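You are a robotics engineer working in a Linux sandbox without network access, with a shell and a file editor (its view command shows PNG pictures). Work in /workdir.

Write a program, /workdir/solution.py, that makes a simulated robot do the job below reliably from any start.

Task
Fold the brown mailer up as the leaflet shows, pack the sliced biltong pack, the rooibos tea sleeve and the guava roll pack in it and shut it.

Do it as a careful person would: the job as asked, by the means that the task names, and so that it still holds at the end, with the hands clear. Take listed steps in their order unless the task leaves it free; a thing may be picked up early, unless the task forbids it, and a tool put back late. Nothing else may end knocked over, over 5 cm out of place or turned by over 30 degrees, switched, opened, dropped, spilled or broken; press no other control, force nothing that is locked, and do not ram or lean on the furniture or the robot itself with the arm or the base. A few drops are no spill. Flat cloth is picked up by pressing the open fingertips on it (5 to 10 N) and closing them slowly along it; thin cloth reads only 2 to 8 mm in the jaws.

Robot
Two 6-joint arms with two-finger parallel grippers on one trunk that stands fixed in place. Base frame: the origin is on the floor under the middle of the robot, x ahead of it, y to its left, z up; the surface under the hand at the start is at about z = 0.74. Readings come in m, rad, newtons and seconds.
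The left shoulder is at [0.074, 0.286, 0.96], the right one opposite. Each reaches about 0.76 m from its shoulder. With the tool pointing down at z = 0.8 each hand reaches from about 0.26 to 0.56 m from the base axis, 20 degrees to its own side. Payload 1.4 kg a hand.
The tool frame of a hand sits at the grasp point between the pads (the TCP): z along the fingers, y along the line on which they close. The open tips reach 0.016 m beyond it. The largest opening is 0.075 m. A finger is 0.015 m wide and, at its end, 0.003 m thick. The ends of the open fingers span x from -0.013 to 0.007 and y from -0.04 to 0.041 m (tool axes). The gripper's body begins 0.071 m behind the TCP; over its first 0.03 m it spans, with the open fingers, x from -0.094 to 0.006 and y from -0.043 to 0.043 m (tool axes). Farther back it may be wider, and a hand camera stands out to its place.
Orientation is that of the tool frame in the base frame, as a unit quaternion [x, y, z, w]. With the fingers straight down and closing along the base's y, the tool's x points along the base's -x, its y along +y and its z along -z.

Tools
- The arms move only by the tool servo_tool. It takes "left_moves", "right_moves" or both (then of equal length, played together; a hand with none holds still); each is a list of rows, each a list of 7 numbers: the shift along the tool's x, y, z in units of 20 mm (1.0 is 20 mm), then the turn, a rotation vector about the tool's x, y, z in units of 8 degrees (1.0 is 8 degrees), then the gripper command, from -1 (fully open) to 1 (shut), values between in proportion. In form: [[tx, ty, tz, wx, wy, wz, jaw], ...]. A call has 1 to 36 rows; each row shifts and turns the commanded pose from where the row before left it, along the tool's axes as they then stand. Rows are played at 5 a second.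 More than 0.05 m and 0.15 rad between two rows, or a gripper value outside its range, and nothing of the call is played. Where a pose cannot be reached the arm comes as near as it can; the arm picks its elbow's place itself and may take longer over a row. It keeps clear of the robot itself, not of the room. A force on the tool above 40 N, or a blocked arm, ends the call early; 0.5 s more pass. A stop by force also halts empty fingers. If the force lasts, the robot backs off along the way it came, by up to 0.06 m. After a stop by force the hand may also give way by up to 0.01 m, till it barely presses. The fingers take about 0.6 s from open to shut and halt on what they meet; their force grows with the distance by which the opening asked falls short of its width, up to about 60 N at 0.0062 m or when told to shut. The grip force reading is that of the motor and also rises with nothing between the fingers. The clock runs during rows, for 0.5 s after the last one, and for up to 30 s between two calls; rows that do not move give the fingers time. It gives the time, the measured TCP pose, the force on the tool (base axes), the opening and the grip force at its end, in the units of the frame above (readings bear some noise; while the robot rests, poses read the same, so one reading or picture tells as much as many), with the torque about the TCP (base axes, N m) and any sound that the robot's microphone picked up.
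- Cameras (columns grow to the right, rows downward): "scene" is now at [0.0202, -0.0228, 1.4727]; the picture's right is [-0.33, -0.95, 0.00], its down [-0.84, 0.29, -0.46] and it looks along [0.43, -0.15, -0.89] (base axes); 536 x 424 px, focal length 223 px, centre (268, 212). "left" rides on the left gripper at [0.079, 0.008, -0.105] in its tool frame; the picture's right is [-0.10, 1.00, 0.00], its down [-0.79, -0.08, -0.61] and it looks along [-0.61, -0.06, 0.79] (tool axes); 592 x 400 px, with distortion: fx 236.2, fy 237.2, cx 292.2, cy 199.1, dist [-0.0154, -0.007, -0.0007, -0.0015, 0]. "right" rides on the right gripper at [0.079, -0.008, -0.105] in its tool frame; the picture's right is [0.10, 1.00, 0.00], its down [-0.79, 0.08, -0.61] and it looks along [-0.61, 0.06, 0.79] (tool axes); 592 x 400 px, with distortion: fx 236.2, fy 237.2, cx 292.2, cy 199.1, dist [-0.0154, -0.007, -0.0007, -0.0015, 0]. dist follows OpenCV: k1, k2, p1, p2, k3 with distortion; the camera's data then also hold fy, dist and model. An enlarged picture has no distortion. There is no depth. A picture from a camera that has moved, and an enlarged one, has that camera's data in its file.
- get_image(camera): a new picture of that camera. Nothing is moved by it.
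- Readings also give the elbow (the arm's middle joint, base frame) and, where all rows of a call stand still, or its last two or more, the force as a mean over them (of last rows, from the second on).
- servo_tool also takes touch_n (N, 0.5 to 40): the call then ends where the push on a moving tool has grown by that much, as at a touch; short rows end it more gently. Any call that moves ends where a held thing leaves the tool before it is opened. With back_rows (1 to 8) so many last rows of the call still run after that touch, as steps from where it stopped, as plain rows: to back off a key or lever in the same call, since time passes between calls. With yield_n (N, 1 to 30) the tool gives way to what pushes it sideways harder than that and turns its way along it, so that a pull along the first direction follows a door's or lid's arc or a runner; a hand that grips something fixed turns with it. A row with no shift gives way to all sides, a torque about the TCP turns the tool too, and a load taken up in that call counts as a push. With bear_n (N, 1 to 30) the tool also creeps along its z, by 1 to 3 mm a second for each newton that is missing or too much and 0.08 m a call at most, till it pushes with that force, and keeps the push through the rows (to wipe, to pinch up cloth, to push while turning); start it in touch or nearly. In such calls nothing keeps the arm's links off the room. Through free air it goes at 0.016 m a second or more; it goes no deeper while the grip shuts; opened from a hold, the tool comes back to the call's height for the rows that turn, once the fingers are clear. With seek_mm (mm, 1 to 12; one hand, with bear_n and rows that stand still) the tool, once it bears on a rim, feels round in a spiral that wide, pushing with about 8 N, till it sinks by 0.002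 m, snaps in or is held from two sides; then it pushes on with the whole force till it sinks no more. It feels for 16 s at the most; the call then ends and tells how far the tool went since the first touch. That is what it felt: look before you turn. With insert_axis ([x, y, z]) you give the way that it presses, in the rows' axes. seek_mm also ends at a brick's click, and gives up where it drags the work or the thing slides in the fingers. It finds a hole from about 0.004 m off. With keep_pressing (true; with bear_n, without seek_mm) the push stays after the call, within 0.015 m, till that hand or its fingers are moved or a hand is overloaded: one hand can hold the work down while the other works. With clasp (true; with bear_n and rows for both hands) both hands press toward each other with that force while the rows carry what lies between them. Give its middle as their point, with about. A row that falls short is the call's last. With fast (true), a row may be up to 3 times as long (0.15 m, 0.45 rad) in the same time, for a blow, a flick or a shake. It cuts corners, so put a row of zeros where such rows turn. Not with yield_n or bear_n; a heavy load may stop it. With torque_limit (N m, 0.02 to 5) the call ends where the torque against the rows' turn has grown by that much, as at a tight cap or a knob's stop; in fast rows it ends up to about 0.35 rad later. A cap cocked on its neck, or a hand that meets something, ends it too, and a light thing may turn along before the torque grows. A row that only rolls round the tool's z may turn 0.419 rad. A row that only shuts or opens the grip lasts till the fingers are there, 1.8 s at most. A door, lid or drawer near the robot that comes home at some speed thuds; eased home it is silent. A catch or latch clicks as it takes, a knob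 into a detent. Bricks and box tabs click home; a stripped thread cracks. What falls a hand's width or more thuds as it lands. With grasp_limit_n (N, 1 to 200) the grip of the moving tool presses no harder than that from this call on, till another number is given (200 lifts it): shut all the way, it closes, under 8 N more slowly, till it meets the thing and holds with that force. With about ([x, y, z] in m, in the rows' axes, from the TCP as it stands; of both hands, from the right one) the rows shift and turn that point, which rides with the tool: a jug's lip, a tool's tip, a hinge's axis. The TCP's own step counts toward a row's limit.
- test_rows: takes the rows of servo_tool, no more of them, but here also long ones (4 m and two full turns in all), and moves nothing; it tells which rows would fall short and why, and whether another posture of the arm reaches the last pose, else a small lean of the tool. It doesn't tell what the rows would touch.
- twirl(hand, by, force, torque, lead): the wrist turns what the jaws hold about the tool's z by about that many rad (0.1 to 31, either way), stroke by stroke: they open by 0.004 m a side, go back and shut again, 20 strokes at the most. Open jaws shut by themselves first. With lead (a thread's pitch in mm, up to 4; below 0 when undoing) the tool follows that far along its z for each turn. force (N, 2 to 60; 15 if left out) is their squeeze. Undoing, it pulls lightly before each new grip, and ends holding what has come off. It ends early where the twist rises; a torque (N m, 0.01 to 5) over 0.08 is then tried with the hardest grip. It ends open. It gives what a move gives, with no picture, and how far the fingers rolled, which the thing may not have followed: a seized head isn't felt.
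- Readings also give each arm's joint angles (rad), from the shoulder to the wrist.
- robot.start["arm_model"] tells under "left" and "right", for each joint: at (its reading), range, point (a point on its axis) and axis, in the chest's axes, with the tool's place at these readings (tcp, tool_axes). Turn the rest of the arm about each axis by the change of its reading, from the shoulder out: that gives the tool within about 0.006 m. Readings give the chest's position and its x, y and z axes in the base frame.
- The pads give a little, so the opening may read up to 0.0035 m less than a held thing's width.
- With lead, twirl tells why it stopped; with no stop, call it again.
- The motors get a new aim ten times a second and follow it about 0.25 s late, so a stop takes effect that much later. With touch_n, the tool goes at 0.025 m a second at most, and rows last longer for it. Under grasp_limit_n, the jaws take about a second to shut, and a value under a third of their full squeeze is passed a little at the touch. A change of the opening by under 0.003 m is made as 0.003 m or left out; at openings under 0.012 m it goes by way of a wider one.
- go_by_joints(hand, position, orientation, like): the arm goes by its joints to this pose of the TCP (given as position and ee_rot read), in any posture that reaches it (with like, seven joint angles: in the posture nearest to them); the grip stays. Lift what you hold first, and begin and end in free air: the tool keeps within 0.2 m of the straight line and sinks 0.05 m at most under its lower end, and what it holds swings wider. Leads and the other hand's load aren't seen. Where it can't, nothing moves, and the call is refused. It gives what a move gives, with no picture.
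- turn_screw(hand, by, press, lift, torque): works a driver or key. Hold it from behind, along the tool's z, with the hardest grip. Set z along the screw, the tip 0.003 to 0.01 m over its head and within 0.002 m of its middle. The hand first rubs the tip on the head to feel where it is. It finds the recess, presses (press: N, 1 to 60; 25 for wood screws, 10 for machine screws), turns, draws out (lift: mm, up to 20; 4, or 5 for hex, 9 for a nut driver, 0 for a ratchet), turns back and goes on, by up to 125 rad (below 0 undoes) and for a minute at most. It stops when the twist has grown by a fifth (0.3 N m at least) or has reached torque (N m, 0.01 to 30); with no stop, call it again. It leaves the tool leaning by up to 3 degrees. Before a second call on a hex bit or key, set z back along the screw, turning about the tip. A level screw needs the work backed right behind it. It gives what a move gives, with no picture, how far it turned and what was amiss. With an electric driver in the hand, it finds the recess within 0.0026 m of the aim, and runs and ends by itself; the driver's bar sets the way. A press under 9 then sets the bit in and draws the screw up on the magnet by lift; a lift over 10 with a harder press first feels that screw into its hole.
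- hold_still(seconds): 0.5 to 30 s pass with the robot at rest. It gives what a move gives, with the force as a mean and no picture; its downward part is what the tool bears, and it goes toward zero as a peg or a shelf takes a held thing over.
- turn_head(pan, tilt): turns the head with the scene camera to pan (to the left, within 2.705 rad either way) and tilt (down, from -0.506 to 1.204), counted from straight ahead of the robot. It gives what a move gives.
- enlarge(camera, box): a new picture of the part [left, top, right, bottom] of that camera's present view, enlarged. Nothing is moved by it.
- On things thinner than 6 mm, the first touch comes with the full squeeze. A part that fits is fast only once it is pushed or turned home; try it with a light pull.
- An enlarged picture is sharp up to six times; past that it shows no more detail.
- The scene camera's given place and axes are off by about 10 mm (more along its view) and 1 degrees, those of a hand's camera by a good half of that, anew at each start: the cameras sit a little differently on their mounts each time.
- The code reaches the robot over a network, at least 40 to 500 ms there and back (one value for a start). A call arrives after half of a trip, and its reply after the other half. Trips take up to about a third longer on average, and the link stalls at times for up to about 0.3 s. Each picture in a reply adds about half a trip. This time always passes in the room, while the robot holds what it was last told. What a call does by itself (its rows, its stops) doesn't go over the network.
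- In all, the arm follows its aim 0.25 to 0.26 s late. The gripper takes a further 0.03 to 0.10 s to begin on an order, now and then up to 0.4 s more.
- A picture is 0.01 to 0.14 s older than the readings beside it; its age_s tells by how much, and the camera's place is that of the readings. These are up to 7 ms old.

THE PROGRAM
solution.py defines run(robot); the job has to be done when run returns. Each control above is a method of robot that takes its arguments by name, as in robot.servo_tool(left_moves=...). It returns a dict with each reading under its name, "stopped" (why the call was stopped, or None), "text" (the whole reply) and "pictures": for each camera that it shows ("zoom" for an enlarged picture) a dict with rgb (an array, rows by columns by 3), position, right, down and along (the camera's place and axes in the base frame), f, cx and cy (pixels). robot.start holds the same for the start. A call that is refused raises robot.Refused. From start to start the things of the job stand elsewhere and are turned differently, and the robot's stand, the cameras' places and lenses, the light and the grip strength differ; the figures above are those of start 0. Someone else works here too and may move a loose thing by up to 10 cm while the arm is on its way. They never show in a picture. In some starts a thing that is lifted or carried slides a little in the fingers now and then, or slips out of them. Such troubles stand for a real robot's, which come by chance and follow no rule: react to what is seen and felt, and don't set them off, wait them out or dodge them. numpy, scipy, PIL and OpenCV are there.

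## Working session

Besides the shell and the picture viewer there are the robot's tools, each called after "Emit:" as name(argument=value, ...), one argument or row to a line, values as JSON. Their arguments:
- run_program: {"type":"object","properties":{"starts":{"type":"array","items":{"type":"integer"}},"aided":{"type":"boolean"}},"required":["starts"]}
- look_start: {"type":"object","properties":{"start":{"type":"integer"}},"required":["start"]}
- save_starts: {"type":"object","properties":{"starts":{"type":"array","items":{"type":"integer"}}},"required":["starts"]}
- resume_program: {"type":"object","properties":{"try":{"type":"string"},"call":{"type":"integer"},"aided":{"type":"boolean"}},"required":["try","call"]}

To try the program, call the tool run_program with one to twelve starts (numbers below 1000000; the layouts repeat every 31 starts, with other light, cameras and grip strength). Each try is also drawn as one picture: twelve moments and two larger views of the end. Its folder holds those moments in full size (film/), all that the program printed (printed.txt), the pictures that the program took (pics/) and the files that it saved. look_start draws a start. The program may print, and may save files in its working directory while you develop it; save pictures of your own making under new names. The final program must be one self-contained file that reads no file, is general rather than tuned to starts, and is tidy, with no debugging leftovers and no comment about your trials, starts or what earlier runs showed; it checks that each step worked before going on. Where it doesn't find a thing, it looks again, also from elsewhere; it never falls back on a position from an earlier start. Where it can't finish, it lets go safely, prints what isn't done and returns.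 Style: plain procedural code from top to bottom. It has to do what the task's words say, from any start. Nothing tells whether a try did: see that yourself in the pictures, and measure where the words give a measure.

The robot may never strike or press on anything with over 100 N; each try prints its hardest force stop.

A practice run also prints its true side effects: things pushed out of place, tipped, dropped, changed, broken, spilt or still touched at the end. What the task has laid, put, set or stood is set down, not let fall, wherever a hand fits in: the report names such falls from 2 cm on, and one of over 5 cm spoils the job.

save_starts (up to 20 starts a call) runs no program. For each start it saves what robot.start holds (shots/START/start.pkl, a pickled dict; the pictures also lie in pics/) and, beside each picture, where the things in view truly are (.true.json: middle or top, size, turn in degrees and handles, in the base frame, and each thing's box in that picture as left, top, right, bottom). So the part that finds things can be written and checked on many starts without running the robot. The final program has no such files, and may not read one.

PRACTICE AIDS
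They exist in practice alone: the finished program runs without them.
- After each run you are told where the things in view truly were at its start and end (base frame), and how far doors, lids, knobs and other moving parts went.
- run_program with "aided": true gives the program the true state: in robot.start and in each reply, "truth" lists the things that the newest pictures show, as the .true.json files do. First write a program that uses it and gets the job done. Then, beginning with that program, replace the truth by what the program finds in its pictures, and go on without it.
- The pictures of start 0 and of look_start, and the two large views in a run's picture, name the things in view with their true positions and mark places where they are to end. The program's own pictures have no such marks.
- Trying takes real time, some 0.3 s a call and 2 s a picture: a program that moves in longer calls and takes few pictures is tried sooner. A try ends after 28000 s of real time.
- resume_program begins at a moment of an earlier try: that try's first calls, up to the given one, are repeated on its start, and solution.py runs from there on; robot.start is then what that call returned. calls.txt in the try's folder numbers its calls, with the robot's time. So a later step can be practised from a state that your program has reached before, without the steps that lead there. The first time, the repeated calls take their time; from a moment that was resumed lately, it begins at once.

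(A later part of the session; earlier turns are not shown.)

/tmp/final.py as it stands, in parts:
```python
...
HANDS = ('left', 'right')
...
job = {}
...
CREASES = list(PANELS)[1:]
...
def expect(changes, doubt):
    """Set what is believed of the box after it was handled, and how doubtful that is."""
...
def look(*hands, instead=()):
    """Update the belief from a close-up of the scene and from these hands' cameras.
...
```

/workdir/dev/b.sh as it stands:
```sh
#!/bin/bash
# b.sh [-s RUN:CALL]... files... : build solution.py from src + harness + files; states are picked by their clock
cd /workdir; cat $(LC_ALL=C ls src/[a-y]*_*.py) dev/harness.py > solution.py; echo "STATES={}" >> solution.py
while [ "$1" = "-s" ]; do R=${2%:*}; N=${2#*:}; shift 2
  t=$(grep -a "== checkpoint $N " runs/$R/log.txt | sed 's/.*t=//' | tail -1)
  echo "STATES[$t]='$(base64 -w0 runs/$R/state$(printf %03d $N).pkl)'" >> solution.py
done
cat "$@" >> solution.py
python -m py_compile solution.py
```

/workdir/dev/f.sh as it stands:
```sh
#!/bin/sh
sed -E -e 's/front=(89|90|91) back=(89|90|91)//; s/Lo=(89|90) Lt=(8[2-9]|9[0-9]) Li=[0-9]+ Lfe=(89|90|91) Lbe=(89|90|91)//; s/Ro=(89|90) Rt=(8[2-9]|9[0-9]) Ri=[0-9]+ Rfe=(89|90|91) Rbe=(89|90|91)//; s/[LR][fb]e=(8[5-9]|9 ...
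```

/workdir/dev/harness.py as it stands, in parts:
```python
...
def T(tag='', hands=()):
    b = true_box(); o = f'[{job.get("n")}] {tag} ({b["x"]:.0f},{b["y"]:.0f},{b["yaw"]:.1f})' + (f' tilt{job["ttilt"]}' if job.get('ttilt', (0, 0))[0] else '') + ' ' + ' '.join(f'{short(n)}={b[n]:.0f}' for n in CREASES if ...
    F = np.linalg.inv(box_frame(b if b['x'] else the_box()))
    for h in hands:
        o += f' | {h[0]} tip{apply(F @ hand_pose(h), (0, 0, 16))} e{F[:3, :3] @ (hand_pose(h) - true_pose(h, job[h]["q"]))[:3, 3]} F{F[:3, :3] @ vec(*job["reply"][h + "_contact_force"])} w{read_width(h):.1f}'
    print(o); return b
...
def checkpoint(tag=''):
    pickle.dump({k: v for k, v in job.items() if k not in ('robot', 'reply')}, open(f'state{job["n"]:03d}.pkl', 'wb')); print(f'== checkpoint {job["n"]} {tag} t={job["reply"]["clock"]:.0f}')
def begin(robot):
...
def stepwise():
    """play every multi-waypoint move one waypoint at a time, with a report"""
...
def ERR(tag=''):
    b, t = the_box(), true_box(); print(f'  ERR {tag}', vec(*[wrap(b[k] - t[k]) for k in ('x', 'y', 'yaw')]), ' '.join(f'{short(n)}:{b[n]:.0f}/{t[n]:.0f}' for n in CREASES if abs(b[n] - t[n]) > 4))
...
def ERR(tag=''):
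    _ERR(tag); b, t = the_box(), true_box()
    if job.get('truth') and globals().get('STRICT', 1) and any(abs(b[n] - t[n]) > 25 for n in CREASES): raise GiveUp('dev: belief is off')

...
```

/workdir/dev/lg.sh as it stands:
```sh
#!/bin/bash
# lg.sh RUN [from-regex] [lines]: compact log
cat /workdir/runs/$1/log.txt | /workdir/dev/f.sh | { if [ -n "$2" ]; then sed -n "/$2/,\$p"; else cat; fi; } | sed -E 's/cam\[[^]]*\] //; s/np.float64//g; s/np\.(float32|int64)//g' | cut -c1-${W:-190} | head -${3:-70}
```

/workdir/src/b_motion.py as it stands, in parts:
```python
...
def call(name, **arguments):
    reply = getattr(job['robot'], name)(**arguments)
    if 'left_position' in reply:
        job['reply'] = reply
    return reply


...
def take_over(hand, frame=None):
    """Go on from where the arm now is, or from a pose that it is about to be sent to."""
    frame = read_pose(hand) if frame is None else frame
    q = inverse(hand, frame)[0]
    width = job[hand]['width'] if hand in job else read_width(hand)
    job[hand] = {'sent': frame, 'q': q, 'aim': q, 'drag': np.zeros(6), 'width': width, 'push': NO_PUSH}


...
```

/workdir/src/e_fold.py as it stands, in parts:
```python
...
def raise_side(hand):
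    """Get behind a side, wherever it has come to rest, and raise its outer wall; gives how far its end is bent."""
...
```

View /workdir/pics/m338.png

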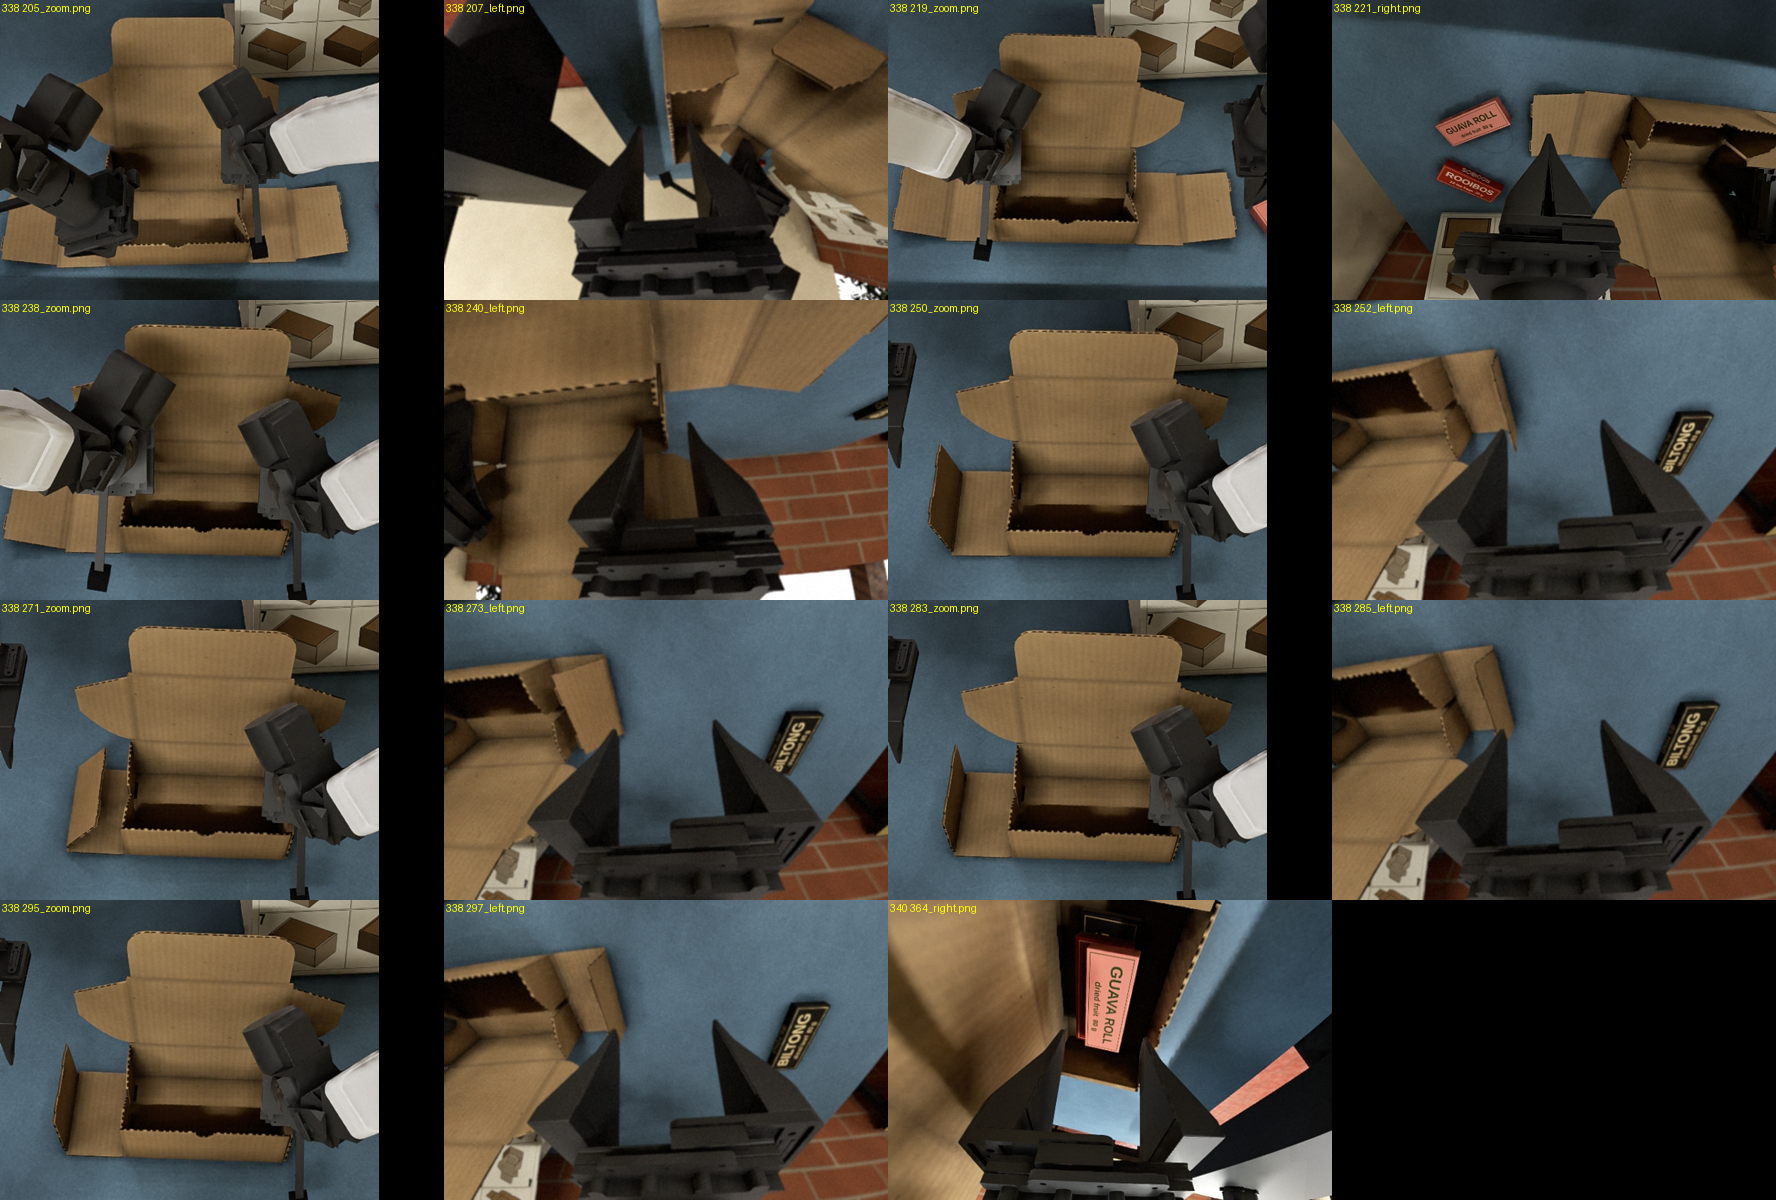

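```bash
cd /workdir && cat dev/harness.py; grep -a -n "checkpoint" runs/113_start338/log.txt; W=220 dev/lg.sh 113_start338 "side|raised|rolled|free" 30
```

```text
# ======== development harness
import builtins, pickle, os, sys
np.set_printoptions(precision=1, suppress=True, linewidth=220)
_log = open('log.txt', 'w')
def print(*a, **k): builtins.print(*a, file=_log, flush=True, **k)
D = print
_call, _observe, _move, _make_view = call, observe, move, make_view
TRACK = []
TN = {'front wall': 'front', 'back wall': 'back', 'lid': 'lid', 'tuck flap': 'flap'}
for _h in HANDS: TN.update({f'{_h} {a}': f'{_h} {b}' for a, b in (('outer wall', 'outer'), ('wall top', 'top'), ('inner wall', 'inner'), ('front ear',) * 2, ('back ear',) * 2, ('lid wing', 'wing'))})
def true_box(things=None):
    T = {t['name']: t for t in (things or job.get('truth', []))}; box = job.setdefault('tbox', {k: 0. for k in BOX_KEYS}); m = T.get('brown mailer')
    for n, k in TN.items():
        if 'brown mailer ' + n in T: box[k] = T['brown mailer ' + n]['now']
    if m:
        box.update(x=m['centre'][0] * 1000, y=m['centre'][1] * 1000, yaw=m['yaw']); job['ttilt'] = (m['tilt'], round(m['centre'][2] * 1000 - 741))
        A = [(0, 0)]; B = [m['centre'][:2]]
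        for n, k in TN.items():
            t = T.get('brown mailer ' + n)
            if t and 'pivot' in t and PANELS[k][0] == 'floor': A.append(PANELS[k][1]); B.append(t['pivot'][:2])
        if len(A) > 3:
            A = np.array(A) @ [1, 1j]; B = np.array(B) @ [1000, 1000j]; e = ((B - B.mean()) * (A - A.mean()).conj()).sum(); box['yaw'] = np.degrees(np.angle(e))
    return dict(box)
def call(name, **k):
    r = _call(name, **k); job['n'] = job.get('n', 0) + 1
    if 'truth' in r: job['truth'] = r['truth']; true_box()
    if name == 'servo_tool':
        extra = [l for l in r['text'].split('\n') if l and not l.startswith(('left_', 'right_', 'clock', 'chest', 'head', 'stops so', 'stopped in')) and ('joints allow' not in l or 'reach' in l)]
        if r['stopped'] or extra: print(f'  ![{job["n"]}]', r['stopped'], extra)
    return r
def move(ways, *a, **k):
    for h, w in ways.items():
        m = min(joints_for(h, p[0])[1] for p in w)
        if m < 1.5: print(f'  IK [{job.get("n",0)+1}]', h, round(m, 1), min((joints_for(h, p[0]) for p in w), key=lambda t: t[1])[0])
    ok = _move(ways, *a, **k)
    for h in ways: TRACK.append((job['n'], h, job[h]['q'], job[h]['aim'], job[h]['drag'], job[h]['sent'], job[h]['push'], read_joints(h), job['reply'][h + '_contact_force'], job['reply'][h + '_moment']))
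    return ok
def overlay(view, camera, box, scale=1):
    im = cv2.resize(view['rgb'], None, fx=scale, fy=scale, interpolation=cv2.INTER_CUBIC)
    for u, v in view['edges'][0]: cv2.circle(im, (int((u + .5) * scale), int((v + .5) * scale)), 0, (0, 255, 0), -1)
    for u, v in silhouette(view, camera, box)[2]: cv2.circle(im, (int((u + .5) * scale), int((v + .5) * scale)), 0 if scale < 1.5 else 1, (255, 0, 0), -1)
    return im
def observe(view, *a, **k):
    pickle.dump({'view': {n: view[n] for n in ('source', 'rgb', 'lens', 'given', 'q') if n in view}, 'mean': job['mean'], 'spread': job['spread'], 'tbox': dict(job.get('tbox', {}))}, open(f'obs{job["n"]:03d}.pkl', 'wb'))
    ok = _observe(view, *a, **k); c, b, hits, ch, sd = view['fit']
    print(f'  obs[{job["n"]}] {view["source"][0]} {"ok" if ok else "BAD"} {hits}/{len(view["edges"][0])} cam{ch[:6]} box{ch[6:9]}', ' '.join(f'{short(n)}={b[n]:.0f}' for n, s in zip(CREASES, sd[9:]) if s > 1.5))
    cv2.imwrite(f'obs{job["n"]:03d}.jpg', overlay(view, c, b)[..., ::-1])
    return ok
def short(n): return n if ' ' not in n else n[0].upper() + ''.join(w[0] for w in n.split()[1:])
def T(tag='', hands=()):
    b = true_box(); o = f'[{job.get("n")}] {tag} ({b["x"]:.0f},{b["y"]:.0f},{b["yaw"]:.1f})' + (f' tilt{job["ttilt"]}' if job.get('ttilt', (0, 0))[0] else '') + ' ' + ' '.join(f'{short(n)}={b[n]:.0f}' for n in CREASES if abs(b[n]) >= 1.5)
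    F = np.linalg.inv(box_frame(b if b['x'] else the_box()))
    for h in hands:
        o += f' | {h[0]} tip{apply(F @ hand_pose(h), (0, 0, 16))} e{F[:3, :3] @ (hand_pose(h) - true_pose(h, job[h]["q"]))[:3, 3]} F{F[:3, :3] @ vec(*job["reply"][h + "_contact_force"])} w{read_width(h):.1f}'
    print(o); return b
def use_truth(place=True, creases=True):
    b = true_box()
    if place: expect({k: b[k] for k in ('x', 'y')}, 0.4); expect({'yaw': b['yaw']}, 0.2)
    if creases: expect({k: b[k] for k in CREASES}, 0.2)
def checkpoint(tag=''):
    pickle.dump({k: v for k, v in job.items() if k not in ('robot', 'reply')}, open(f'state{job["n"]:03d}.pkl', 'wb')); print(f'== checkpoint {job["n"]} {tag} t={job["reply"]["clock"]:.0f}')
def begin(robot):
    job.clear(); job.update(robot=robot, reply=robot.start, n=0, astray=set(), clicks=0)
    if globals().get('STATES'):
        extra = 'left_position' not in robot.start
        if extra: job['reply'] = robot.hold_still(seconds=0.5)
        import base64; job.update(pickle.loads(base64.b64decode(STATES[min(STATES, key=lambda t: abs(t + extra - job['reply']['clock']))]))); job['n'] += extra; job.setdefault('obstacles', []); job.setdefault('place', {'x': 400, 'y': 15, 'yaw': -90})
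        return True
    job['truth'] = robot.start.get('truth', []); first_belief()
    for h in HANDS: take_over(h)
    return False
def zoom(point=None, half=70):
    b = the_box(); c = job['scene']; p = vec(b['x'], b['y'], 40) if point is None else apply(box_frame(b), point)
    (u, v), _ = project(c, c['given'], p); hh = half * 424 / 536; u = np.clip(u, half, 536 - half); v = np.clip(v, hh, 424 - hh)
    return call('enlarge', camera='scene', box=[int(u - half), int(v - hh), int(u + half), int(v + hh)])['pictures']['zoom']
def SH(*a, **k): pass
def stepwise():
    """play every multi-waypoint move one waypoint at a time, with a report"""
    global move
    whole = move
    def move(ways, *a, **k):
        n = max(map(len, ways.values())); ok = True
        if n < 4 or k.get('grasp_limit_n'): return whole(ways, *a, **k)
        for i in range(n):
            ok = whole({h: [w[min(i, len(w) - 1)]] for h, w in ways.items()}, *a, **k); T(f'.{i}', list(ways))
            if not ok: break
        return ok
def keep(view, tag):
    pickle.dump({'view': {n: view[n] for n in ('source', 'rgb', 'lens', 'given', 'q') if n in view}, 'mean': job['mean'], 'truth': job.get('truth')}, open(f'{tag}{job["n"]:03d}.pkl', 'wb')); return view
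def ERR(tag=''):
    b, t = the_box(), true_box(); print(f'  ERR {tag}', vec(*[wrap(b[k] - t[k]) for k in ('x', 'y', 'yaw')]), ' '.join(f'{short(n)}:{b[n]:.0f}/{t[n]:.0f}' for n in CREASES if abs(b[n] - t[n]) > 4))
def PK():
    F = np.linalg.inv(box_frame(true_box()))
    print('     ', ' '.join(f"{t['name'][:3]}{apply(F, room_point(t['centre']))} {wrap(t['yaw'] - true_box()['yaw'], 180):.0f}/{t.get('tilt', 0):.0f}" for t in job.get('truth', []) if t['name'] in PACKS))

_ERR = ERR
def ERR(tag=''):
    _ERR(tag); b, t = the_box(), true_box()
    if job.get('truth') and globals().get('STRICT', 1) and any(abs(b[n] - t[n]) > 25 for n in CREASES): raise GiveUp('dev: belief is off')

def one_by_one(ways, *a, **k):
    n = max(map(len, ways.values()))
    for i in range(n):
        ok = move({h: [w[min(i, len(w) - 1)]] for h, w in ways.items()}, *a, **k); T(f'.{i}', list(ways))
        if not ok: return False
    return True
18:== checkpoint 36 get_ready t=38
25:== checkpoint 53 clear_work_place t=59
41:== checkpoint 68 place_blank t=91
92:== checkpoint 112 start_creases t=171
112:== checkpoint 137 raise_front_wall t=277
137:== checkpoint 171 fold_front_ears t=338
154:== checkpoint 193 raise_back_wall t=365
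183:== checkpoint 238 fold_sides t=451
```

```bash
cd /workdir && cat src/b_motion.py
```

```text
# ---------------------------------------------------------------- moving

STIFFNESS = vec(80, 80, 80, 13, 10, 10)
FRICTION = vec(0.15, 0.65, 0.45, 0.35, 0.35, 0.3)
NO_PUSH = np.zeros(6)


def call(name, **arguments):
    reply = getattr(job['robot'], name)(**arguments)
    if 'left_position' in reply:
        job['reply'] = reply
    return reply


def read_pose(hand):
    reply = job['reply']
    return pose(room_point(reply[hand + '_position']), Rotation.from_quat(reply[hand + '_ee_rot']).as_matrix())


def read_joints(hand):
    return inverse(hand, read_pose(hand))[0]


def read_width(hand):
    return job['reply'][hand + '_width'] * 1000


def hand_pose(hand):
    return true_pose(hand, read_joints(hand))


def take_over(hand, frame=None):
    """Go on from where the arm now is, or from a pose that it is about to be sent to."""
    frame = read_pose(hand) if frame is None else frame
    q = inverse(hand, frame)[0]
    width = job[hand]['width'] if hand in job else read_width(hand)
    job[hand] = {'sent': frame, 'q': q, 'aim': q, 'drag': np.zeros(6), 'width': width, 'push': NO_PUSH}


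def send_outright(hand):
    """Give an arm its pose as a whole: rows count from the robot's own aim, which a stop leaves unknown."""
    frame = job[hand]['sent']
    try:
        stopped = call('go_by_joints', hand=hand, position=((frame[:3, 3] + (0, 0, TABLE_HEIGHT)) / 1000).tolist(),
                       orientation=Rotation.from_matrix(frame[:3, :3]).as_quat().tolist(),
                       like=job['reply'][hand + '_joint angles'])['stopped']
        if stopped:
            job['astray'] = set(HANDS)
    except job['robot'].Refused as refusal:
        D('  refused', refusal)
        stopped = True
    if stopped:
        D('  outright stopped', stopped)
        take_over(hand)
    else:
        job['astray'].discard(hand)


def has_strayed(hand):
    """Whether a hand in free air is farther from where it was sent than its soft joints explain."""
    miss = change_of(job[hand]['sent'], read_pose(hand))
    return np.linalg.norm(miss[:3]) > 20 or np.linalg.norm(miss[3:]) > 3.5


def stretches(hand, way, by_joints):
    """The stretches of a way, each as (start, end) with a pose or joint angles, an opening and a push."""
    arm = job[hand]
    places = [(arm['q'] if by_joints else true_pose(hand, arm['q']), arm['width'], arm['push'])]
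    for frame, width, push in way:
        places.append((joints_for(hand, frame)[0] if by_joints else frame, width, push))
    return list(zip(places, places[1:]))


def between(hand, start, end, part):
    """Joint readings, opening and push part way along a stretch."""
    if start[0].ndim == 1:
        q = start[0] + (end[0] - start[0]) * part
    else:
        q = joints_for(hand, nudged(start[0], change_of(start[0], end[0]) * part))[0]
    q = np.clip(q, JOINT_LOW + 1, JOINT_HIGH - 1)
    return q, start[1] + (end[1] - start[1]) * part, start[2] + (end[2] - start[2]) * part


def rows_needed(hand, start, end, speed):
    frames = [forward(hand, between(hand, start, end, part)[0]) for part in (0, 0.25, 0.5, 0.75, 1)]
    changes = np.array([change_of(a, b) for a, b in zip(frames, frames[1:])])
    length = max(np.linalg.norm(changes[:, :3], axis=1).sum() + 2 * np.linalg.norm(end[2] - start[2]),
                 2.5 * np.linalg.norm(changes[:, 3:], axis=1).sum())
    touching = end[2].any() and not start[2].any()
    return max(1, int(np.ceil(length * 5 / (min(speed, 40) if touching else speed))))


def next_state(hand, arm, q, width, push):
    """The pose to send so that the soft, sticky joints come to q and push with that force (N) and moment (N m)."""
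    aim = q.copy()
    if push.any():
        slopes = jacobian(hand, q)
        aim += np.degrees((np.degrees(slopes[:3].T @ push[:3] / 1000) + slopes[3:].T @ push[3:]) / STIFFNESS)
    drag = np.clip(arm['drag'] + (aim - arm['aim']) / 0.1, -1, 1)
    sent = forward(hand, np.clip(aim + FRICTION * drag, JOINT_LOW, JOINT_HIGH))
    return {'sent': sent, 'q': q, 'aim': aim, 'drag': drag, 'width': width, 'push': push}


def move(ways, speed=100, by_joints=False, again=True, **options):
    """Take each hand through its list of (pose, opening, push), all hands in step, at about speed mm/s.

    Tells whether they got through; after a stop by force the rest is tried once more, slowly.
    """
    for hand in HANDS + HANDS[:1]:
        if hand in job['astray']:
            send_outright(hand)
    count = max(map(len, ways.values()))
    ways = {hand: way + way[-1:] * (count - len(way)) for hand, way in ways.items()}
    parts = {hand: stretches(hand, way, by_joints) for hand, way in ways.items()}
    states, heading_for = [{hand: job[hand] for hand in ways}], [0]
    for i in range(count):
        n = max(rows_needed(hand, *parts[hand][i], speed) for hand in ways)
        for k in range(n):
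            last = states[-1]
            state = {hand: next_state(hand, last[hand], *between(hand, *parts[hand][i], (k + 1) / n)) for hand in ways}
            changes = {hand: change_of(last[hand]['sent'], state[hand]['sent']) for hand in ways}
            size = max(max(np.linalg.norm(c[:3]) / 48, np.linalg.norm(c[3:]) / 8.3) for c in changes.values())
            pieces = max(1, int(np.ceil(size / (3 if speed > 110 else 1))))
            states += [{hand: {**state[hand], 'sent': nudged(last[hand]['sent'], changes[hand] * (j + 1) / pieces)}
                        for hand in ways} for j in range(pieces)]
            heading_for += [i] * pieces
    for first in range(0, len(states) - 1, 36):
        if not play(states[first:first + 37], {**options, 'fast': True} if speed > 110 else options):
            stopped = job['reply']['stopped'] or ''
            row = re.search(r'in row (\d+)', stopped)
            slid_off = 'left the tool' in stopped and not job['held']
            if not (row and (again or slid_off)):
                return False
            rest = heading_for[min(first + int(row.group(1)), len(states) - 1)]
            return move({hand: way[rest:] for hand, way in ways.items()}, min(speed / 2, 60), by_joints, False, **options)
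    job['astray'].update(hand for hand in ways if by_joints and has_strayed(hand))
    return True


def play(states, options):
    """Send the rows that lead through these states of the arms; tells whether all of them were played."""
    rows = {hand + '_moves': [] for hand in states[0]}
    for old, new in zip(states, states[1:]):
        for hand in new:
            change, back = change_of(old[hand]['sent'], new[hand]['sent']), old[hand]['sent'][:3, :3].T
            jaw = np.clip(1 - 2 * new[hand]['width'] / 75, -1, 1)
            rows[hand + '_moves'].append(np.r_[back @ change[:3] / 20, back @ change[3:] / 8, jaw].tolist())
    reply = call('servo_tool', **rows, **options)
    job['clicks'] += reply['text'].count('click')
    job.update(states[-1])
    if reply['stopped']:
        job['astray'] = set(HANDS)
        for hand in states[0]:
            take_over(hand)
        return False
    shortfalls = re.findall(r'(left|right) hand out of reach\D*(\d+).*?short by ([\d.]+) m', reply['text'])
    for hand, row, short in shortfalls:
        old, new = states[int(row) - 1], states[int(row)]
        change = change_of(old[hand]['sent'], new[hand]['sent'])
        part = max(0, 1 - 1000 * float(short) / max(np.linalg.norm(change[:3]), 1))
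        job.update({other: new[other] for other in new if other not in [entry[0] for entry in shortfalls]})
        job[hand] = new[hand]
        take_over(hand, nudged(old[hand]['sent'], change * part))
        job['astray'].add(hand)
    return not shortfalls


def aim(point, lean, camera, width=0.0, finger=0, push=(0, 0, 0), frame=np.eye(4)):
    """A waypoint that puts the fingertips at a point of some frame.

    The fingers lean from straight down by the vector lean (degrees, toward x and y), and the camera's side
    of the hand faces the bearing camera.  With finger 1 or -1, the point is for that finger's pad.
    """
    axes = turn(lean[1], -lean[0], 0) @ turn(0, 0, camera + 180) @ FLIP
    tool = pose(point, axes) @ pose((0, -finger * width / 2, -16))
    return frame @ tool, float(width), np.r_[frame[:3, :3] @ vec(*push), 0, 0, 0]
```

```bash
cd /workdir && cat src/a_base.py; sed -n 137,185p runs/113_start338/log.txt | cut -c1-260
```

```text
"""Fold the brown mailer, pack three things into it and shut it.

Lengths are in mm and angles in degrees.  The room's frame is the robot's base
frame with z = 0 on the table.  The box's frame lies under the middle of its
floor: X to its right, Y toward its lid, Z up.
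"""
import re

import cv2
import numpy as np
from scipy.ndimage import map_coordinates
from scipy.spatial import cKDTree
from scipy.spatial.transform import Rotation

HANDS = ('left', 'right')
SIDE = {'left': -1, 'right': 1}
OTHER = {'left': 'right', 'right': 'left'}
TABLE_HEIGHT = 740.0
job = {}


class GiveUp(Exception):
    """A step could not be done."""


# ---------------------------------------------------------------- geometry

def vec(*values):
    return np.array(values, float)


def unit(v):
    return np.asarray(v, float) / np.linalg.norm(v)


def sin(angle):
    return np.sin(np.radians(angle))


def cos(angle):
    return np.cos(np.radians(angle))


def wrap(angle, period=360.0):
    return (angle + period / 2) % period - period / 2


def turn(x, y, z):
    """Rotation matrix of a rotation vector."""
    return cv2.Rodrigues(np.radians(vec(x, y, z)))[0]


def turn_of(matrix):
    """Rotation vector of a rotation matrix."""
    return Rotation.from_matrix(matrix).as_rotvec(degrees=True)


def pose(point=(0, 0, 0), axes=np.eye(3)):
    result = np.eye(4)
    result[:3, :3], result[:3, 3] = axes, point
    return result


def apply(frame, points):
    return np.asarray(points, float) @ frame[:3, :3].T + frame[:3, 3]


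def nudged(frame, change):
    """A frame shifted and turned about its own origin, both in the room's axes."""
    return pose(frame[:3, 3] + change[:3], turn(*change[3:]) @ frame[:3, :3])


def change_of(old, new):
    return np.r_[new[:3, 3] - old[:3, 3], turn_of(new[:3, :3] @ old[:3, :3].T)]


def room_point(point):
    """A point of the base frame, in metres, as a point of the room's frame."""
    return vec(*point) * 1000 - vec(0, 0, TABLE_HEIGHT)


# ---------------------------------------------------------------- the arms

FLIP = np.diag([-1.0, 1.0, -1.0])
WRIST_TO_TCP = vec(44, 0, 166.3)
UPPER_ARM, FOREARM, FOREARM_BEND, WRIST = 264.0, 252.24, 13.761, 74.0
JOINT_LOW = vec(-147, -87, 32, -87.9, -87.9, -117.9)
JOINT_HIGH = vec(147, 117, 175, 87.9, 87.9, 117.9)


def shoulder(hand):
    return vec(60, -300 * SIDE[hand], 220)


def forward(hand, q):
    """Pose of the TCP at these joint angles."""
    forearm = q[1] + q[2] - 90
    wrist = forearm + q[3]
    out = 20 + UPPER_ARM * sin(q[1]) + FOREARM * cos(forearm - FOREARM_BEND) + WRIST * cos(wrist)
    up = UPPER_ARM * cos(q[1]) - FOREARM * sin(forearm - FOREARM_BEND) - WRIST * sin(wrist)
    swing = turn(0, 0, q[0])
    axes = swing @ turn(0, wrist - 90, 0) @ turn(q[4], 0, 0) @ turn(0, 0, q[5]) @ FLIP
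    return pose(shoulder(hand) + swing @ vec(out, 0, up) + axes @ WRIST_TO_TCP, axes)


def inverse(hand, frame):
    """Joint angles for a pose of the TCP, and the room left to the nearest limit."""
    centre = apply(frame, -WRIST_TO_TCP) - shoulder(hand)
    swing = np.degrees(np.arctan2(centre[1], centre[0]))
    m = turn(0, 0, -swing) @ frame[:3, :3] @ FLIP
    wrist = np.degrees(np.arctan2(m[0, 2], m[2, 2])) + 90
    out = np.hypot(*centre[:2]) - 20 - WRIST * cos(wrist)
    up = centre[2] + WRIST * sin(wrist)
    slack = UPPER_ARM + FOREARM - 4 - np.hypot(out, up)
    span = np.clip(np.hypot(out, up), 30, UPPER_ARM + FOREARM - 4)
    upper = np.degrees(np.arctan2(out, up) - np.arccos(
        (span ** 2 + UPPER_ARM ** 2 - FOREARM ** 2) / (2 * span * UPPER_ARM)))
    bend = np.degrees(np.arccos((span ** 2 - UPPER_ARM ** 2 - FOREARM ** 2) / (2 * UPPER_ARM * FOREARM)))
    forearm = upper + bend - 90 + FOREARM_BEND
    q = vec(swing, upper, forearm - upper + 90, wrap(wrist - forearm),
            np.degrees(np.arcsin(np.clip(-m[1, 2], -1, 1))), np.degrees(np.arctan2(m[1, 0], m[1, 1])))
    return q, min((q - JOINT_LOW).min(), (JOINT_HIGH - q).min(), slack / 2)


def jacobian(hand, q):
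    """Shift (mm) and turn (degrees) of the TCP for one degree of each joint."""
    here = forward(hand, q)
    return np.array([change_of(here, forward(hand, q + 0.01 * e)) * 100 for e in np.eye(6)]).T


# ---------------------------------------------------------------- the blank

THICK = 2.8


def mirrored(half):
    return half + [(-x, y) for x, y in half[::-1]]


def blank_panels():
    """Each panel's parent, a point of its crease, the crease's axis and its outline on the flat blank."""
    panels = {
        'floor': (None, None, None, mirrored([(103.2, -61.5), (103.2, 61.5)])),
        'front': ('floor', (0, -61.5), (-1, 0), mirrored(
            [(0, -122.5), (5, -123.5), (9.5, -128), (11, -133), (100.4, -133), (100.4, -61.5)])),
        'back': ('floor', (0, 61.5), (1, 0), mirrored([(100.4, 61.5), (100.4, 134.4)])),
        'lid': ('back', (0, 134.4), (1, 0), mirrored([(92, 134.4), (92, 253.7)])),
        'flap': ('lid', (0, 253.7), (1, 0), mirrored(
            [(87, 253.7), (87, 300), (85.5, 308), (81, 314.5), (74.5, 319), (67, 320.4)]))}
    ear = [(100, 65), (154, 65), (157, 68), (157, 116.5), (132.5, 129.5), (100, 132)]
    for hand, s in SIDE.items():
        for name, parent, crease, outline in (
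                ('outer', 'floor', 103.2, [(103.2, -62.7), (176.3, -62.7), (176.3, 62.7), (103.2, 62.7)]),
                ('top', hand + ' outer', 176.3, [(176.3, -58.5), (183.2, -58.5), (183.2, 58.5), (176.3, 58.5)]),
                ('inner', hand + ' top', 183.2, [(183.2, -58.5), (253.6, -55.5), (253.6, 55.5), (183.2, 58.5)]),
                ('front ear', 'front', 100, [(x, -y) for x, y in ear]),
                ('back ear', 'back', 100, ear),
                ('wing', 'lid', 92, [(92, 137.5), (103, 139.5), (117, 145.5), (131, 155.5), (144, 169.5),
                                     (155.6, 187.5), (155.6, 224), (92, 246)])):
            panels[f'{hand} {name}'] = (parent, (s * crease, 0), (0, -s), [(s * x, y) for x, y in outline])
    return panels


PANELS = blank_panels()
CREASES = list(PANELS)[1:]
BOX_KEYS = ['x', 'y', 'yaw'] + CREASES
SLOTS = [[(s * 94.3, t * 19.5), (s * 99, t * 19.5), (s * 99, t * 45), (s * 94.3, t * 45)]
         for s in (-1, 1) for t in (-1, 1)]


def box_frame(box):
    return pose((box['x'], box['y'], 0), turn(0, 0, box['yaw']))


def panel_frames(box):
    """For each panel, the frame that carries points of the flat blank's middle plane into the room."""
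    frames = {'floor': box_frame(box) @ pose((0, 0, THICK / 2))}
    for name in CREASES:
        parent, point, axis, _ = PANELS[name]
        point, axes = vec(*point, 0), turn(*vec(*axis, 0) * box[name])
        frames[name] = frames[parent] @ pose(point - axes @ point, axes)
    return frames


def outlines(box):
    """The corners of each panel in the room."""
    return [apply(frame, [(x, y, 0) for x, y in PANELS[name][3]]) for name, frame in panel_frames(box).items()]


# ---------------------------------------------------------------- what is believed
# One Kalman filter holds the arms' and cameras' errors, the box's place and its creases' angles.
# An arm has six joint offsets, a shift, its camera's shift and turn, and a gain for sag.

PART = {'left': slice(0, 16), 'right': slice(16, 32), 'scene': slice(32, 38), 'box': slice(38, 57)}
MIDDLE_POSTURE = vec(0, 35, 105, 30, 0, 0)


def first_belief():
    arm = [2.5] * 6 + [12] * 3 + [5] * 3 + [0.6] * 3 + [0.4]
    job['mean'] = np.zeros(57)
    job['mean'][[15, 31]] = -0.6
    job['spread'] = np.diag(vec(*arm, *arm, 8, 8, 12, 1, 1, 1, 300, 300, 180, *[0.05] * 16) ** 2)


def the_box():
    return dict(zip(BOX_KEYS, job['mean'][PART['box']]))


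def expect(changes, doubt):
    """Set what is believed of the box after it was handled, and how doubtful that is."""
    for key, value in changes.items():
        i = PART['box'].start + BOX_KEYS.index(key)
        job['mean'][i] = value
        job['spread'][i, :] = job['spread'][:, i] = 0
        job['spread'][i, i] = doubt ** 2


def may_have_slid(shift, angle):
    i = PART['box'].start
    job['spread'][i:i + 3, i:i + 3] += np.diag(vec(shift, shift, angle) ** 2)


def arm_errors(hand, mean=None):
    """An arm's joint offsets, joint gains and shift."""
    errors = (job['mean'] if mean is None else mean)[PART[hand]]
    middle = MIDDLE_POSTURE + vec(40 * SIDE[hand], 0, 0, 0, 0, 0)
    gains = vec(1, 1, 1, 1, 1, 0) * np.radians(errors[15])
    shift = errors[6:9] + (forward(hand, middle) - forward(hand, middle + errors[:6]))[:3, 3]
    return errors[:6] - gains * middle, 1 + gains, shift


def true_pose(hand, q, mean=None):
    """Where the TCP truly is when the joints read q."""
    offsets, gains, shift = arm_errors(hand, mean)
    return pose(shift) @ forward(hand, q * gains + offsets)


def joints_for(hand, frame):
    """The joint readings at which the TCP truly has this pose, and the room left to the nearest limit."""
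    offsets, gains, shift = arm_errors(hand)
    q, room = inverse(hand, pose(-shift) @ frame)
    q = (q - offsets) / gains
    return q, min(room, (q - JOINT_LOW).min(), (JOINT_HIGH - q).min())
== checkpoint 171 fold_front_ears t=338
[175] pinched (364,-20,-89.5) front=90 back=13 Lt=12 Li=5 Lfe=102 Lbe=89 Rt=13 Rfe=94 Rbe=90 | r tip[98.6 84.2 26.9] e[-0.7 -0.3  0.6] F[-0.9  2.7  3. ] w2.1
[176] turned (364,-20,-89.5) front=90 back=48 Lt=12 Li=5 Lfe=102 Lbe=89 Rt=13 Rfe=94 Rbe=90 | l tip[-48.8 -70.6  33.2] e[-1.8  3.4 -0.8] F[-0.8  0.9  9.9] w2.1 | r tip[99.8 63.9 38.3] e[ 0.6 -0.1 -1. ] F[-0.5  1.1  8.3] w2.0
[177] left off (364,-20,-89.5) front=90 back=48 lid=-2 Lt=12 Li=5 Lfe=102 Lbe=89 Rt=13 Rfe=94 Rbe=90
  look [] card 854 bare 0.000
  obs[180] s ok 985/1288 cam[ 0.   0.   0.1 -0.  -0.  -0. ] box[-0.  -0.1 -0.1] back=48 Lt=13 Li=3 Lfe=94 Rt=11 Ri=3 Rfe=94
  obs[180] l ok 306/564 cam[ 0.3 -0.6  0.1 -0.  -0.1 -0. ] box[-0.1  0.2  0. ] Lt=13 Li=3 Lfe=95 Rt=11 Ri=3 Rfe=94
  ERR  [-7.3  0.9 -0.2] Lfe:95/102
   settle [-0.6  2.6 -6.3  0.5  0.7 -0. ]
   settle [-1.4 -0.1 -4.1  0.2  0.4 -0.1]
[186] pinched (364,-20,-89.4) front=90 back=48 lid=-2 Lt=12 Li=5 Lfe=102 Lbe=90 Rt=13 Rfe=94 Rbe=90 | l tip[-100.7   59.4   38.1] e[1.8 2.9 8.3] F[-1.2 -3.5  2.7] w2.1
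[188] turned (365,-20,-88.9) front=90 back=91 lid=-13 Lt=12 Li=5 Lfe=102 Lbe=89 Rt=13 Rfe=94 Rbe=90 | l tip[-100.7   33.3   32.3] e[-0.2  0.4  2.4] F[ 0.6 -1.2  5.8] w2.0 | r tip[101.1  31.3  83.5] e[ 1.6  1.3 -0.4] F[-1.3  1.9 -1.9] w36.0
[190] carried (407,-7,-87.8) front=90 back=91 lid=-13 Lt=12 Li=5 Lfe=102 Lbe=88 Lw=-2 Rt=13 Rfe=94 Rbe=90
  look [] card 847 bare 0.037
  obs[193] s ok 1092/1554 cam[-0.9  1.4  0.  -0.   0.   0. ] box[ 3.6 -5.5  2.1] back=90 lid=-12 Lt=13 Li=3 Lfe=95 Rt=11 Ri=3 Rfe=94
  obs[193] r ok 529/932 cam[ 0.8 -0.1  0.8  0.  -0.3  0.1] box[-0.1 -0.  -0. ] Lt=13 Li=3 Lfe=95 Rt=11 Ri=3 Rfe=94
  ERR  [-8.5  1.4 -0.1] Lfe:95/102
== checkpoint 193 raise_back_wall t=365
[196] raised (407,-7,-87.0) front=90 back=91 lid=-13 Lt=12 Li=5 Lfe=102 Lbe=87 Lw=-3 Ro=73 Rt=55 Ri=12 Rfe=94 Rbe=90 | r tip[100.5   0.6  92.9] e[ 1.1 -1.4  0.1] F[0.9 0.4 2.4] w74.5
[197] rolled (407,-6,-87.6) front=90 back=91 lid=-13 Lt=12 Li=5 Lfe=102 Lbe=87 Lw=-3 Ro=90 Rt=99 Ri=62 Rfe=93 Rbe=90 | l tip[-103.7   30.7   28.8] e[ 2.3 -0.8 -1. ] F[ 0.4 -2.9 15. ] w2.0 | r tip[89.   5.  29.8] e[-0.3  0.   0.6] F[ 2.1 -1.8  2.8] w25.7
[198] flat (408,-6,-87.6) front=90 back=91 lid=-13 Lt=12 Li=5 Lfe=102 Lbe=87 Lw=-3 Ro=89 Rt=98 Ri=57 Rfe=90 Rbe=90 | r tip[85.7  2.  14.6] e[ 2.  -5.7  2.8] F[ 0.3 -2.6 25.1] w39.6
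  ![199] stopped in row 5 (right hand): the held thing left the tool; the commanded pose is now the measured one []
[203] squeezed (409,-5,-87.3) front=90 back=91 lid=-13 Lt=12 Li=5 Lfe=101 Lbe=88 Lw=-3 Ro=90 Rt=70 Ri=110 Rfe=90 Rbe=90 | r tip[98.1  6.  23.8] e[-1.7 -0.4 -0.2] F[-1.9  0.9 -0.8] w8.5
  ![205] stopped in row 9 (right hand): the held thing left the tool; the commanded pose is now the measured one ['heard: click, click']
[208] slid (410,-5,-87.3) front=90 back=91 lid=-13 Lt=12 Li=5 Lfe=101 Lbe=88 Lw=-3 Ro=90 Rt=80 Ri=100 Rfe=90 Rbe=90 | r tip[100.8   1.1  14. ] e[ 0.9 -4.1  2.2] F[ 0.1 -2.3 25. ] w8.5
[210] left off (410,-4,-87.0) front=90 back=88 lid=-13 Lt=12 Li=5 Lfe=102 Lbe=87 Ro=90 Rt=81 Ri=100 Rfe=90 Rbe=90 | l tip[-104.9   -2.1   74. ] e[0.7 1.4 0.2] F[ 1.7  2.5 -0.4] w36.0 | r tip[99.4  5.1 20.1] e[-1.4  0.2  6.1] F[ 0.9 -1.1 10.9] w9.1
  look [] card 610 bare 0.011
  obs[213] s ok 768/1083 cam[-0.   0.1 -0.  -0.  -0.   0. ] box[3.4 2.7 1. ] lid=-6 Lt=13 Li=3 Lfe=95 Rfe=94
  obs[213] l ok 425/655 cam[ 0.2  0.5 -0.7 -0.2 -0.1  0.2] box[-0.  -0.1  0. ] Lt=13 Li=4 Lfe=96 Rfe=94
  ERR  [-8.1  1.1  0. ] lid:-6/-13 Lfe:96/102 Rt:85/81 Ri:95/100 Rfe:94/90
[216] raised (411,-5,-87.0) front=91 back=88 lid=-2 Lo=73 Lt=54 Li=17 Lfe=102 Lbe=88 Ro=90 Rt=81 Ri=99 Rfe=90 Rbe=90 | l tip[-102.9    1.9   91.9] e[ 0.8 -0.9 -0.9] F[-2.2 -1.5  1.7] w73.5
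[217] rolled (412,-6,-88.1) front=91 back=88 lid=-2 Lo=90 Lt=98 Li=62 Lfe=93 Lbe=90 Ro=90 Rt=81 Ri=99 Rfe=90 Rbe=90 | l tip[-93.7   3.4  32.4] e[0.1 1.1 3.2] F[-5.1 -5.   7.5] w24.4 | r tip[98.8  5.4 19.9] e[0.1 0.5 5.8] F[ 1.  -1.4  9.7] w9.1
[218] flat (412,-6,-88.1) front=91 back=88 lid=-2 Lo=89 Lt=98 Li=56 Lfe=90 Lbe=90 Ro=90 Rt=81 Ri=99 Rfe=90 Rbe=90 | l tip[-87.4   0.1  15.3] e[ 0.7 -6.   3.5] F[-0.5 -1.2 25.7] w40.0
  ![219] stopped in row 5 (left hand): the held thing left the tool; the commanded pose is now the measured one []
[223] squeezed (413,-7,-88.1) front=91 back=87 lid=-2 Lo=90 Lt=70 Li=110 Lfe=90 Lbe=90 Ro=90 Rt=81 Ri=99 Rfe=90 Rbe=90 | l tip[-103.5    5.5   25.5] e[0.9 0.4 1.5] F[ 1.9  1.2 -0.5] w8.5
  ![225] stopped in row 6 (left hand): the held thing left the tool; the commanded pose is now the measured one []
[228] slid (413,-7,-88.3) front=91 back=87 lid=-2 Lo=90 Lt=72 Li=108 Lfe=90 Lbe=90 Ro=90 Rt=81 Ri=99 Rfe=90 Rbe=90 | l tip[-105.    -1.4   13.9] e[-0.6 -5.8  2.2] F[-0.9 -1.8 25.8] w8.5
  ![229] None ['heard: click, click']
[229] loose (413,-7,-88.3) front=91 back=89 lid=-2 Lo=90 Lt=91 Li=89 Lfe=90 Lbe=90 Ro=90 Rt=81 Ri=99 Rfe=90 Rbe=90 | l tip[-101.6    1.    15.2] e[ 1.  -3.4  3.4] F[-2.6 -3.2 26.5] w12.3
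[232] tops (413,-8,-88.0) front=91 back=89 lid=-2 Lo=90 Lt=91 Li=89 Lfe=90 Lbe=90 Ro=90 Rt=94 Ri=86 Rfe=90 Rbe=90 | l tip[-104.3  -28.3   74.6] e[-1.5 -3.4 -1.3] F[ 0.5 -1.1 18.6] w0.0 | r tip[ 94.8 -24.4  72.4] e[ 2.3 -3.1 -3.5] F[-2.7  0.4 17.6] w0.0
[233] free (414,-8,-88.0) front=91 back=89 lid=-2 Lo=90 Lt=90 Li=89 Lfe=90 Lbe=90 Ro=90 Rt=93 Ri=86 Rfe=90 Rbe=90 | l tip[-274.2  -57.1  130.8] e[ 0.5 -0.2  0.8] F[ 0.1 -1.7 -0.3] w0.0 | r tip[264.8 -47.4 129.5] e[-0.4 -0.4 -0.5] F[-0.7 -3.5 -0.4] w0.0
  look [-112, -68] card 676 bare 0.036
  obs[238] s ok 1068/1493 cam[ 0.  -0.  -0.1 -0.   0.   0. ] box[ 4.2 -2.8 -1.4] 
  obs[238] l ok 467/873 cam[ 0.4 -0.9 -0.2  0.1 -0.4 -0. ] box[-0.1  0.2 -0. ] 
  obs[238] r BAD 369/1018 cam[ 0.3  0.3  0.3  0.1 -0.3 -0.2] box[-0.1 -0.1  0. ] 
  ERR  [-8.   2.5 -0.4] 
== checkpoint 238 fold_sides t=451
[238] end (414,-8,-88.0) front=91 back=89 lid=-2 Lo=90 Lt=90 Li=89 Lfe=90 Lbe=90 Ro=90 Rt=93 Ri=86 Rfe=90 Rbe=90
      sli[-375.1  146.2    8. ] 83/0 roo[374.6 126.    9. ] -35/0 gua[365.7 -15.8   8. ] 26/0
```

```bash
cd /workdir && cat > /tmp/r1.py <<'E'
STRICT = 0
def run(robot):
    begin(robot)
    job['reply'] = robot.start
    job['truth'] = robot.start.get('truth', [])
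    for h in HANDS: del job[h]; take_over(h)
    job['astray'] = {'left'}
    call('get_image', camera='scene'); call('hold_still', seconds=0.5)
    b = T('start', HANDS)
    expect({'x': b['x'] - 8.1, 'y': b['y'] + 1.1, 'yaw': b['yaw']}, 2); expect({k: b[k] for k in CREASES}, 1)
    look('left'); ERR()
    checkpoint('pre')
    stepwise()
    job['clicks'] = 0
    raise_side('left')
    T('end', HANDS)
E
dev/b.sh -s 113_start338:193 /tmp/r1.py && sed -n 1,200p src/c_vision.py | grep -n "def " ; grep -n "def look" -A42 src/c_vision.py
```

```text
5:def camera_axes(picture):
10:def mount(hand):
18:def camera_pose(view, mean):
25:def make_view(source, picture):
45:def photo(source):
52:def close_up(points):
63:def project(view, camera, points):
68:def sample(image, pixels):
73:def seen(view, colour, points):
80:def ramp(values, zero, one):
84:def add_colours(view):
99:def card_edges(view):
120:def rim_of(outlines, step=2.5):
135:def paint(mask, view, camera, corners, value):
149:def silhouette(view, camera, box):
171:def carried_by():
184:def pixel_slopes(view, camera, box, panels, points, normals):
199:def changed(camera, box, change):
```

Emit:
resume_program(
  try="112_start338",
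  call=207,
  aided=true,
)

```text
start 338: the program ran to its end; ended at 407 s after 19 calls; force stops 0; side effects: home parcel right side is still touched; home parcel right inner is still touched; home parcel left inner is still touched; home parcel right roll is still touched; picture: runs/114_start338/film.png
truly, at the start (base frame, m): brown mailer middle [0.298, 0.025, 0.741], turned -99.0 degrees; sliced biltong pack middle [0.547, 0.372, 0.748], turned 175.0 degrees; brown mailer inside top [0.302, 0.024, 0.743], turned -99.0 degrees; rooibos tea sleeve middle [0.553, -0.378, 0.749], turned 57.0 degrees; guava roll pack middle [0.405, -0.347, 0.748], turned 118.0 degrees; brown mailer left outer wall middle [0.319, 0.163, 0.741], turned to 0.0 degrees (shut 90.0, open 0.0); brown mailer left wall top middle [0.326, 0.203, 0.741], turned to 0.0 degrees (shut 90.0, open 0.0); brown mailer right back ear middle [0.374, -0.116, 0.741], turned to 0.0 degrees (shut 90.0, open 0.0); brown mailer right wall top middle [0.27, -0.153, 0.741], turned to 0.0 degrees (shut 90.0, open 0.0); brown mailer right inner wall middle [0.264, -0.191, 0.741], turned to 0.0 degrees (shut 90.0, open 0.0); brown mailer left front ear middle [0.222, 0.166, 0.741], turned to -0.0 degrees (shut 90.0, open 0.0); brown mailer left back ear middle [0.413, 0.136, 0.741], turned to 0.0 degrees (shut 90.0, open 0.0); brown mailer right outer wall middle [0.276, -0.113, 0.741], turned to -0.0 degrees (shut 90.0, open 0.0); brown mailer left inner wall middle [0.332, 0.242, 0.741], turned to 0.0 degrees (shut 90.0, open 0.0); brown mailer right lid wing middle [0.472, -0.123, 0.741], turned to 0.0 degrees (shut 90.0, open 0.0); brown mailer front wall middle [0.201, 0.04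, 0.741], turned to 0.0 degrees (shut 90.0, open 0.0)
truly, at the end (base frame, m): brown mailer middle [0.404, 0.002, 0.741], turned -90.0 degrees; sliced biltong pack middle [0.531, 0.481, 0.748], turned 177.0 degrees; brown mailer inside top [0.408, 0.002, 0.743], turned -90.0 degrees; rooibos tea sleeve middle [0.553, -0.378, 0.749], turned 57.0 degrees; guava roll pack middle [0.405, -0.347, 0.748], turned 118.0 degrees; brown mailer right outer wall middle [0.403, -0.102, 0.778], turned to 89.7 degrees (shut 90.0, open 0.0); brown mailer right inner wall middle [0.403, -0.095, 0.779], turned to 96.4 degrees (shut 90.0, open 0.0); brown mailer left inner wall middle [0.404, 0.094, 0.838], turned to 13.5 degrees (shut 90.0, open 0.0); brown mailer right back ear middle [0.439, -0.098, 0.778], turned to 89.5 degrees (shut 90.0, open 0.0); brown mailer left wall top middle [0.404, 0.125, 0.814], turned to 57.8 degrees (shut 90.0, open 0.0); brown mailer right front ear middle [0.37, -0.098, 0.776], turned to 89.6 degrees (shut 90.0, open 0.0); brown mailer right wall top middle [0.403, -0.098, 0.815], turned to 84.0 degrees (shut 90.0, open 0.0); brown mailer left outer wall middle [0.404, 0.116, 0.776], turned to 72.2 degrees (shut 90.0, open 0.0); brown mailer left lid wing middle [0.474, 0.121, 0.874], turned to -1.2 degrees (shut 90.0, open 0.0); brown mailer left back ear middle [0.439, 0.102, 0.778], turned to 90.1 degrees (shut 90.0, open 0.0); brown mailer left front ear middle [0.371, 0.1, 0.776], turned to 94.1 degrees (shut 90.0, open 0.0)
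truly, parts that move: brown mailer left outer wall turns from 90 (shut) to 0 (open) degrees: 0 at the start, 0 to 72.2 on the way, 72.2 at the end; brown mailer left wall top turns from 90 (shut) to 0 (open) degrees: 0 at the start, 0 to 57.8 on the way, 57.8 at the end; brown mailer right back ear turns from 90 (shut) to 0 (open) degrees: 0 at the start, 0 to 172 on the way, 89.5 at the end; brown mailer right wall top turns from 90 (shut) to 0 (open) degrees: 0 at the start, 0 to 97.7 on the way, 84 at the end; brown mailer right inner wall turns from 90 (shut) to 0 (open) degrees: 0 at the start, 0 to 110.4 on the way, 96.4 at the end; brown mailer left front ear turns from 90 (shut) to 0 (open) degrees: -0 at the start, -77.4 to 172 on the way, 94.1 at the end; brown mailer left back ear turns from 90 (shut) to 0 (open) degrees: 0 at the start, 0 to 172 on the way, 90.1 at the end; brown mailer right outer wall turns from 90 (shut) to 0 (open) degrees: -0 at the start, -0 to 90 on the way, 89.7 at the end
```

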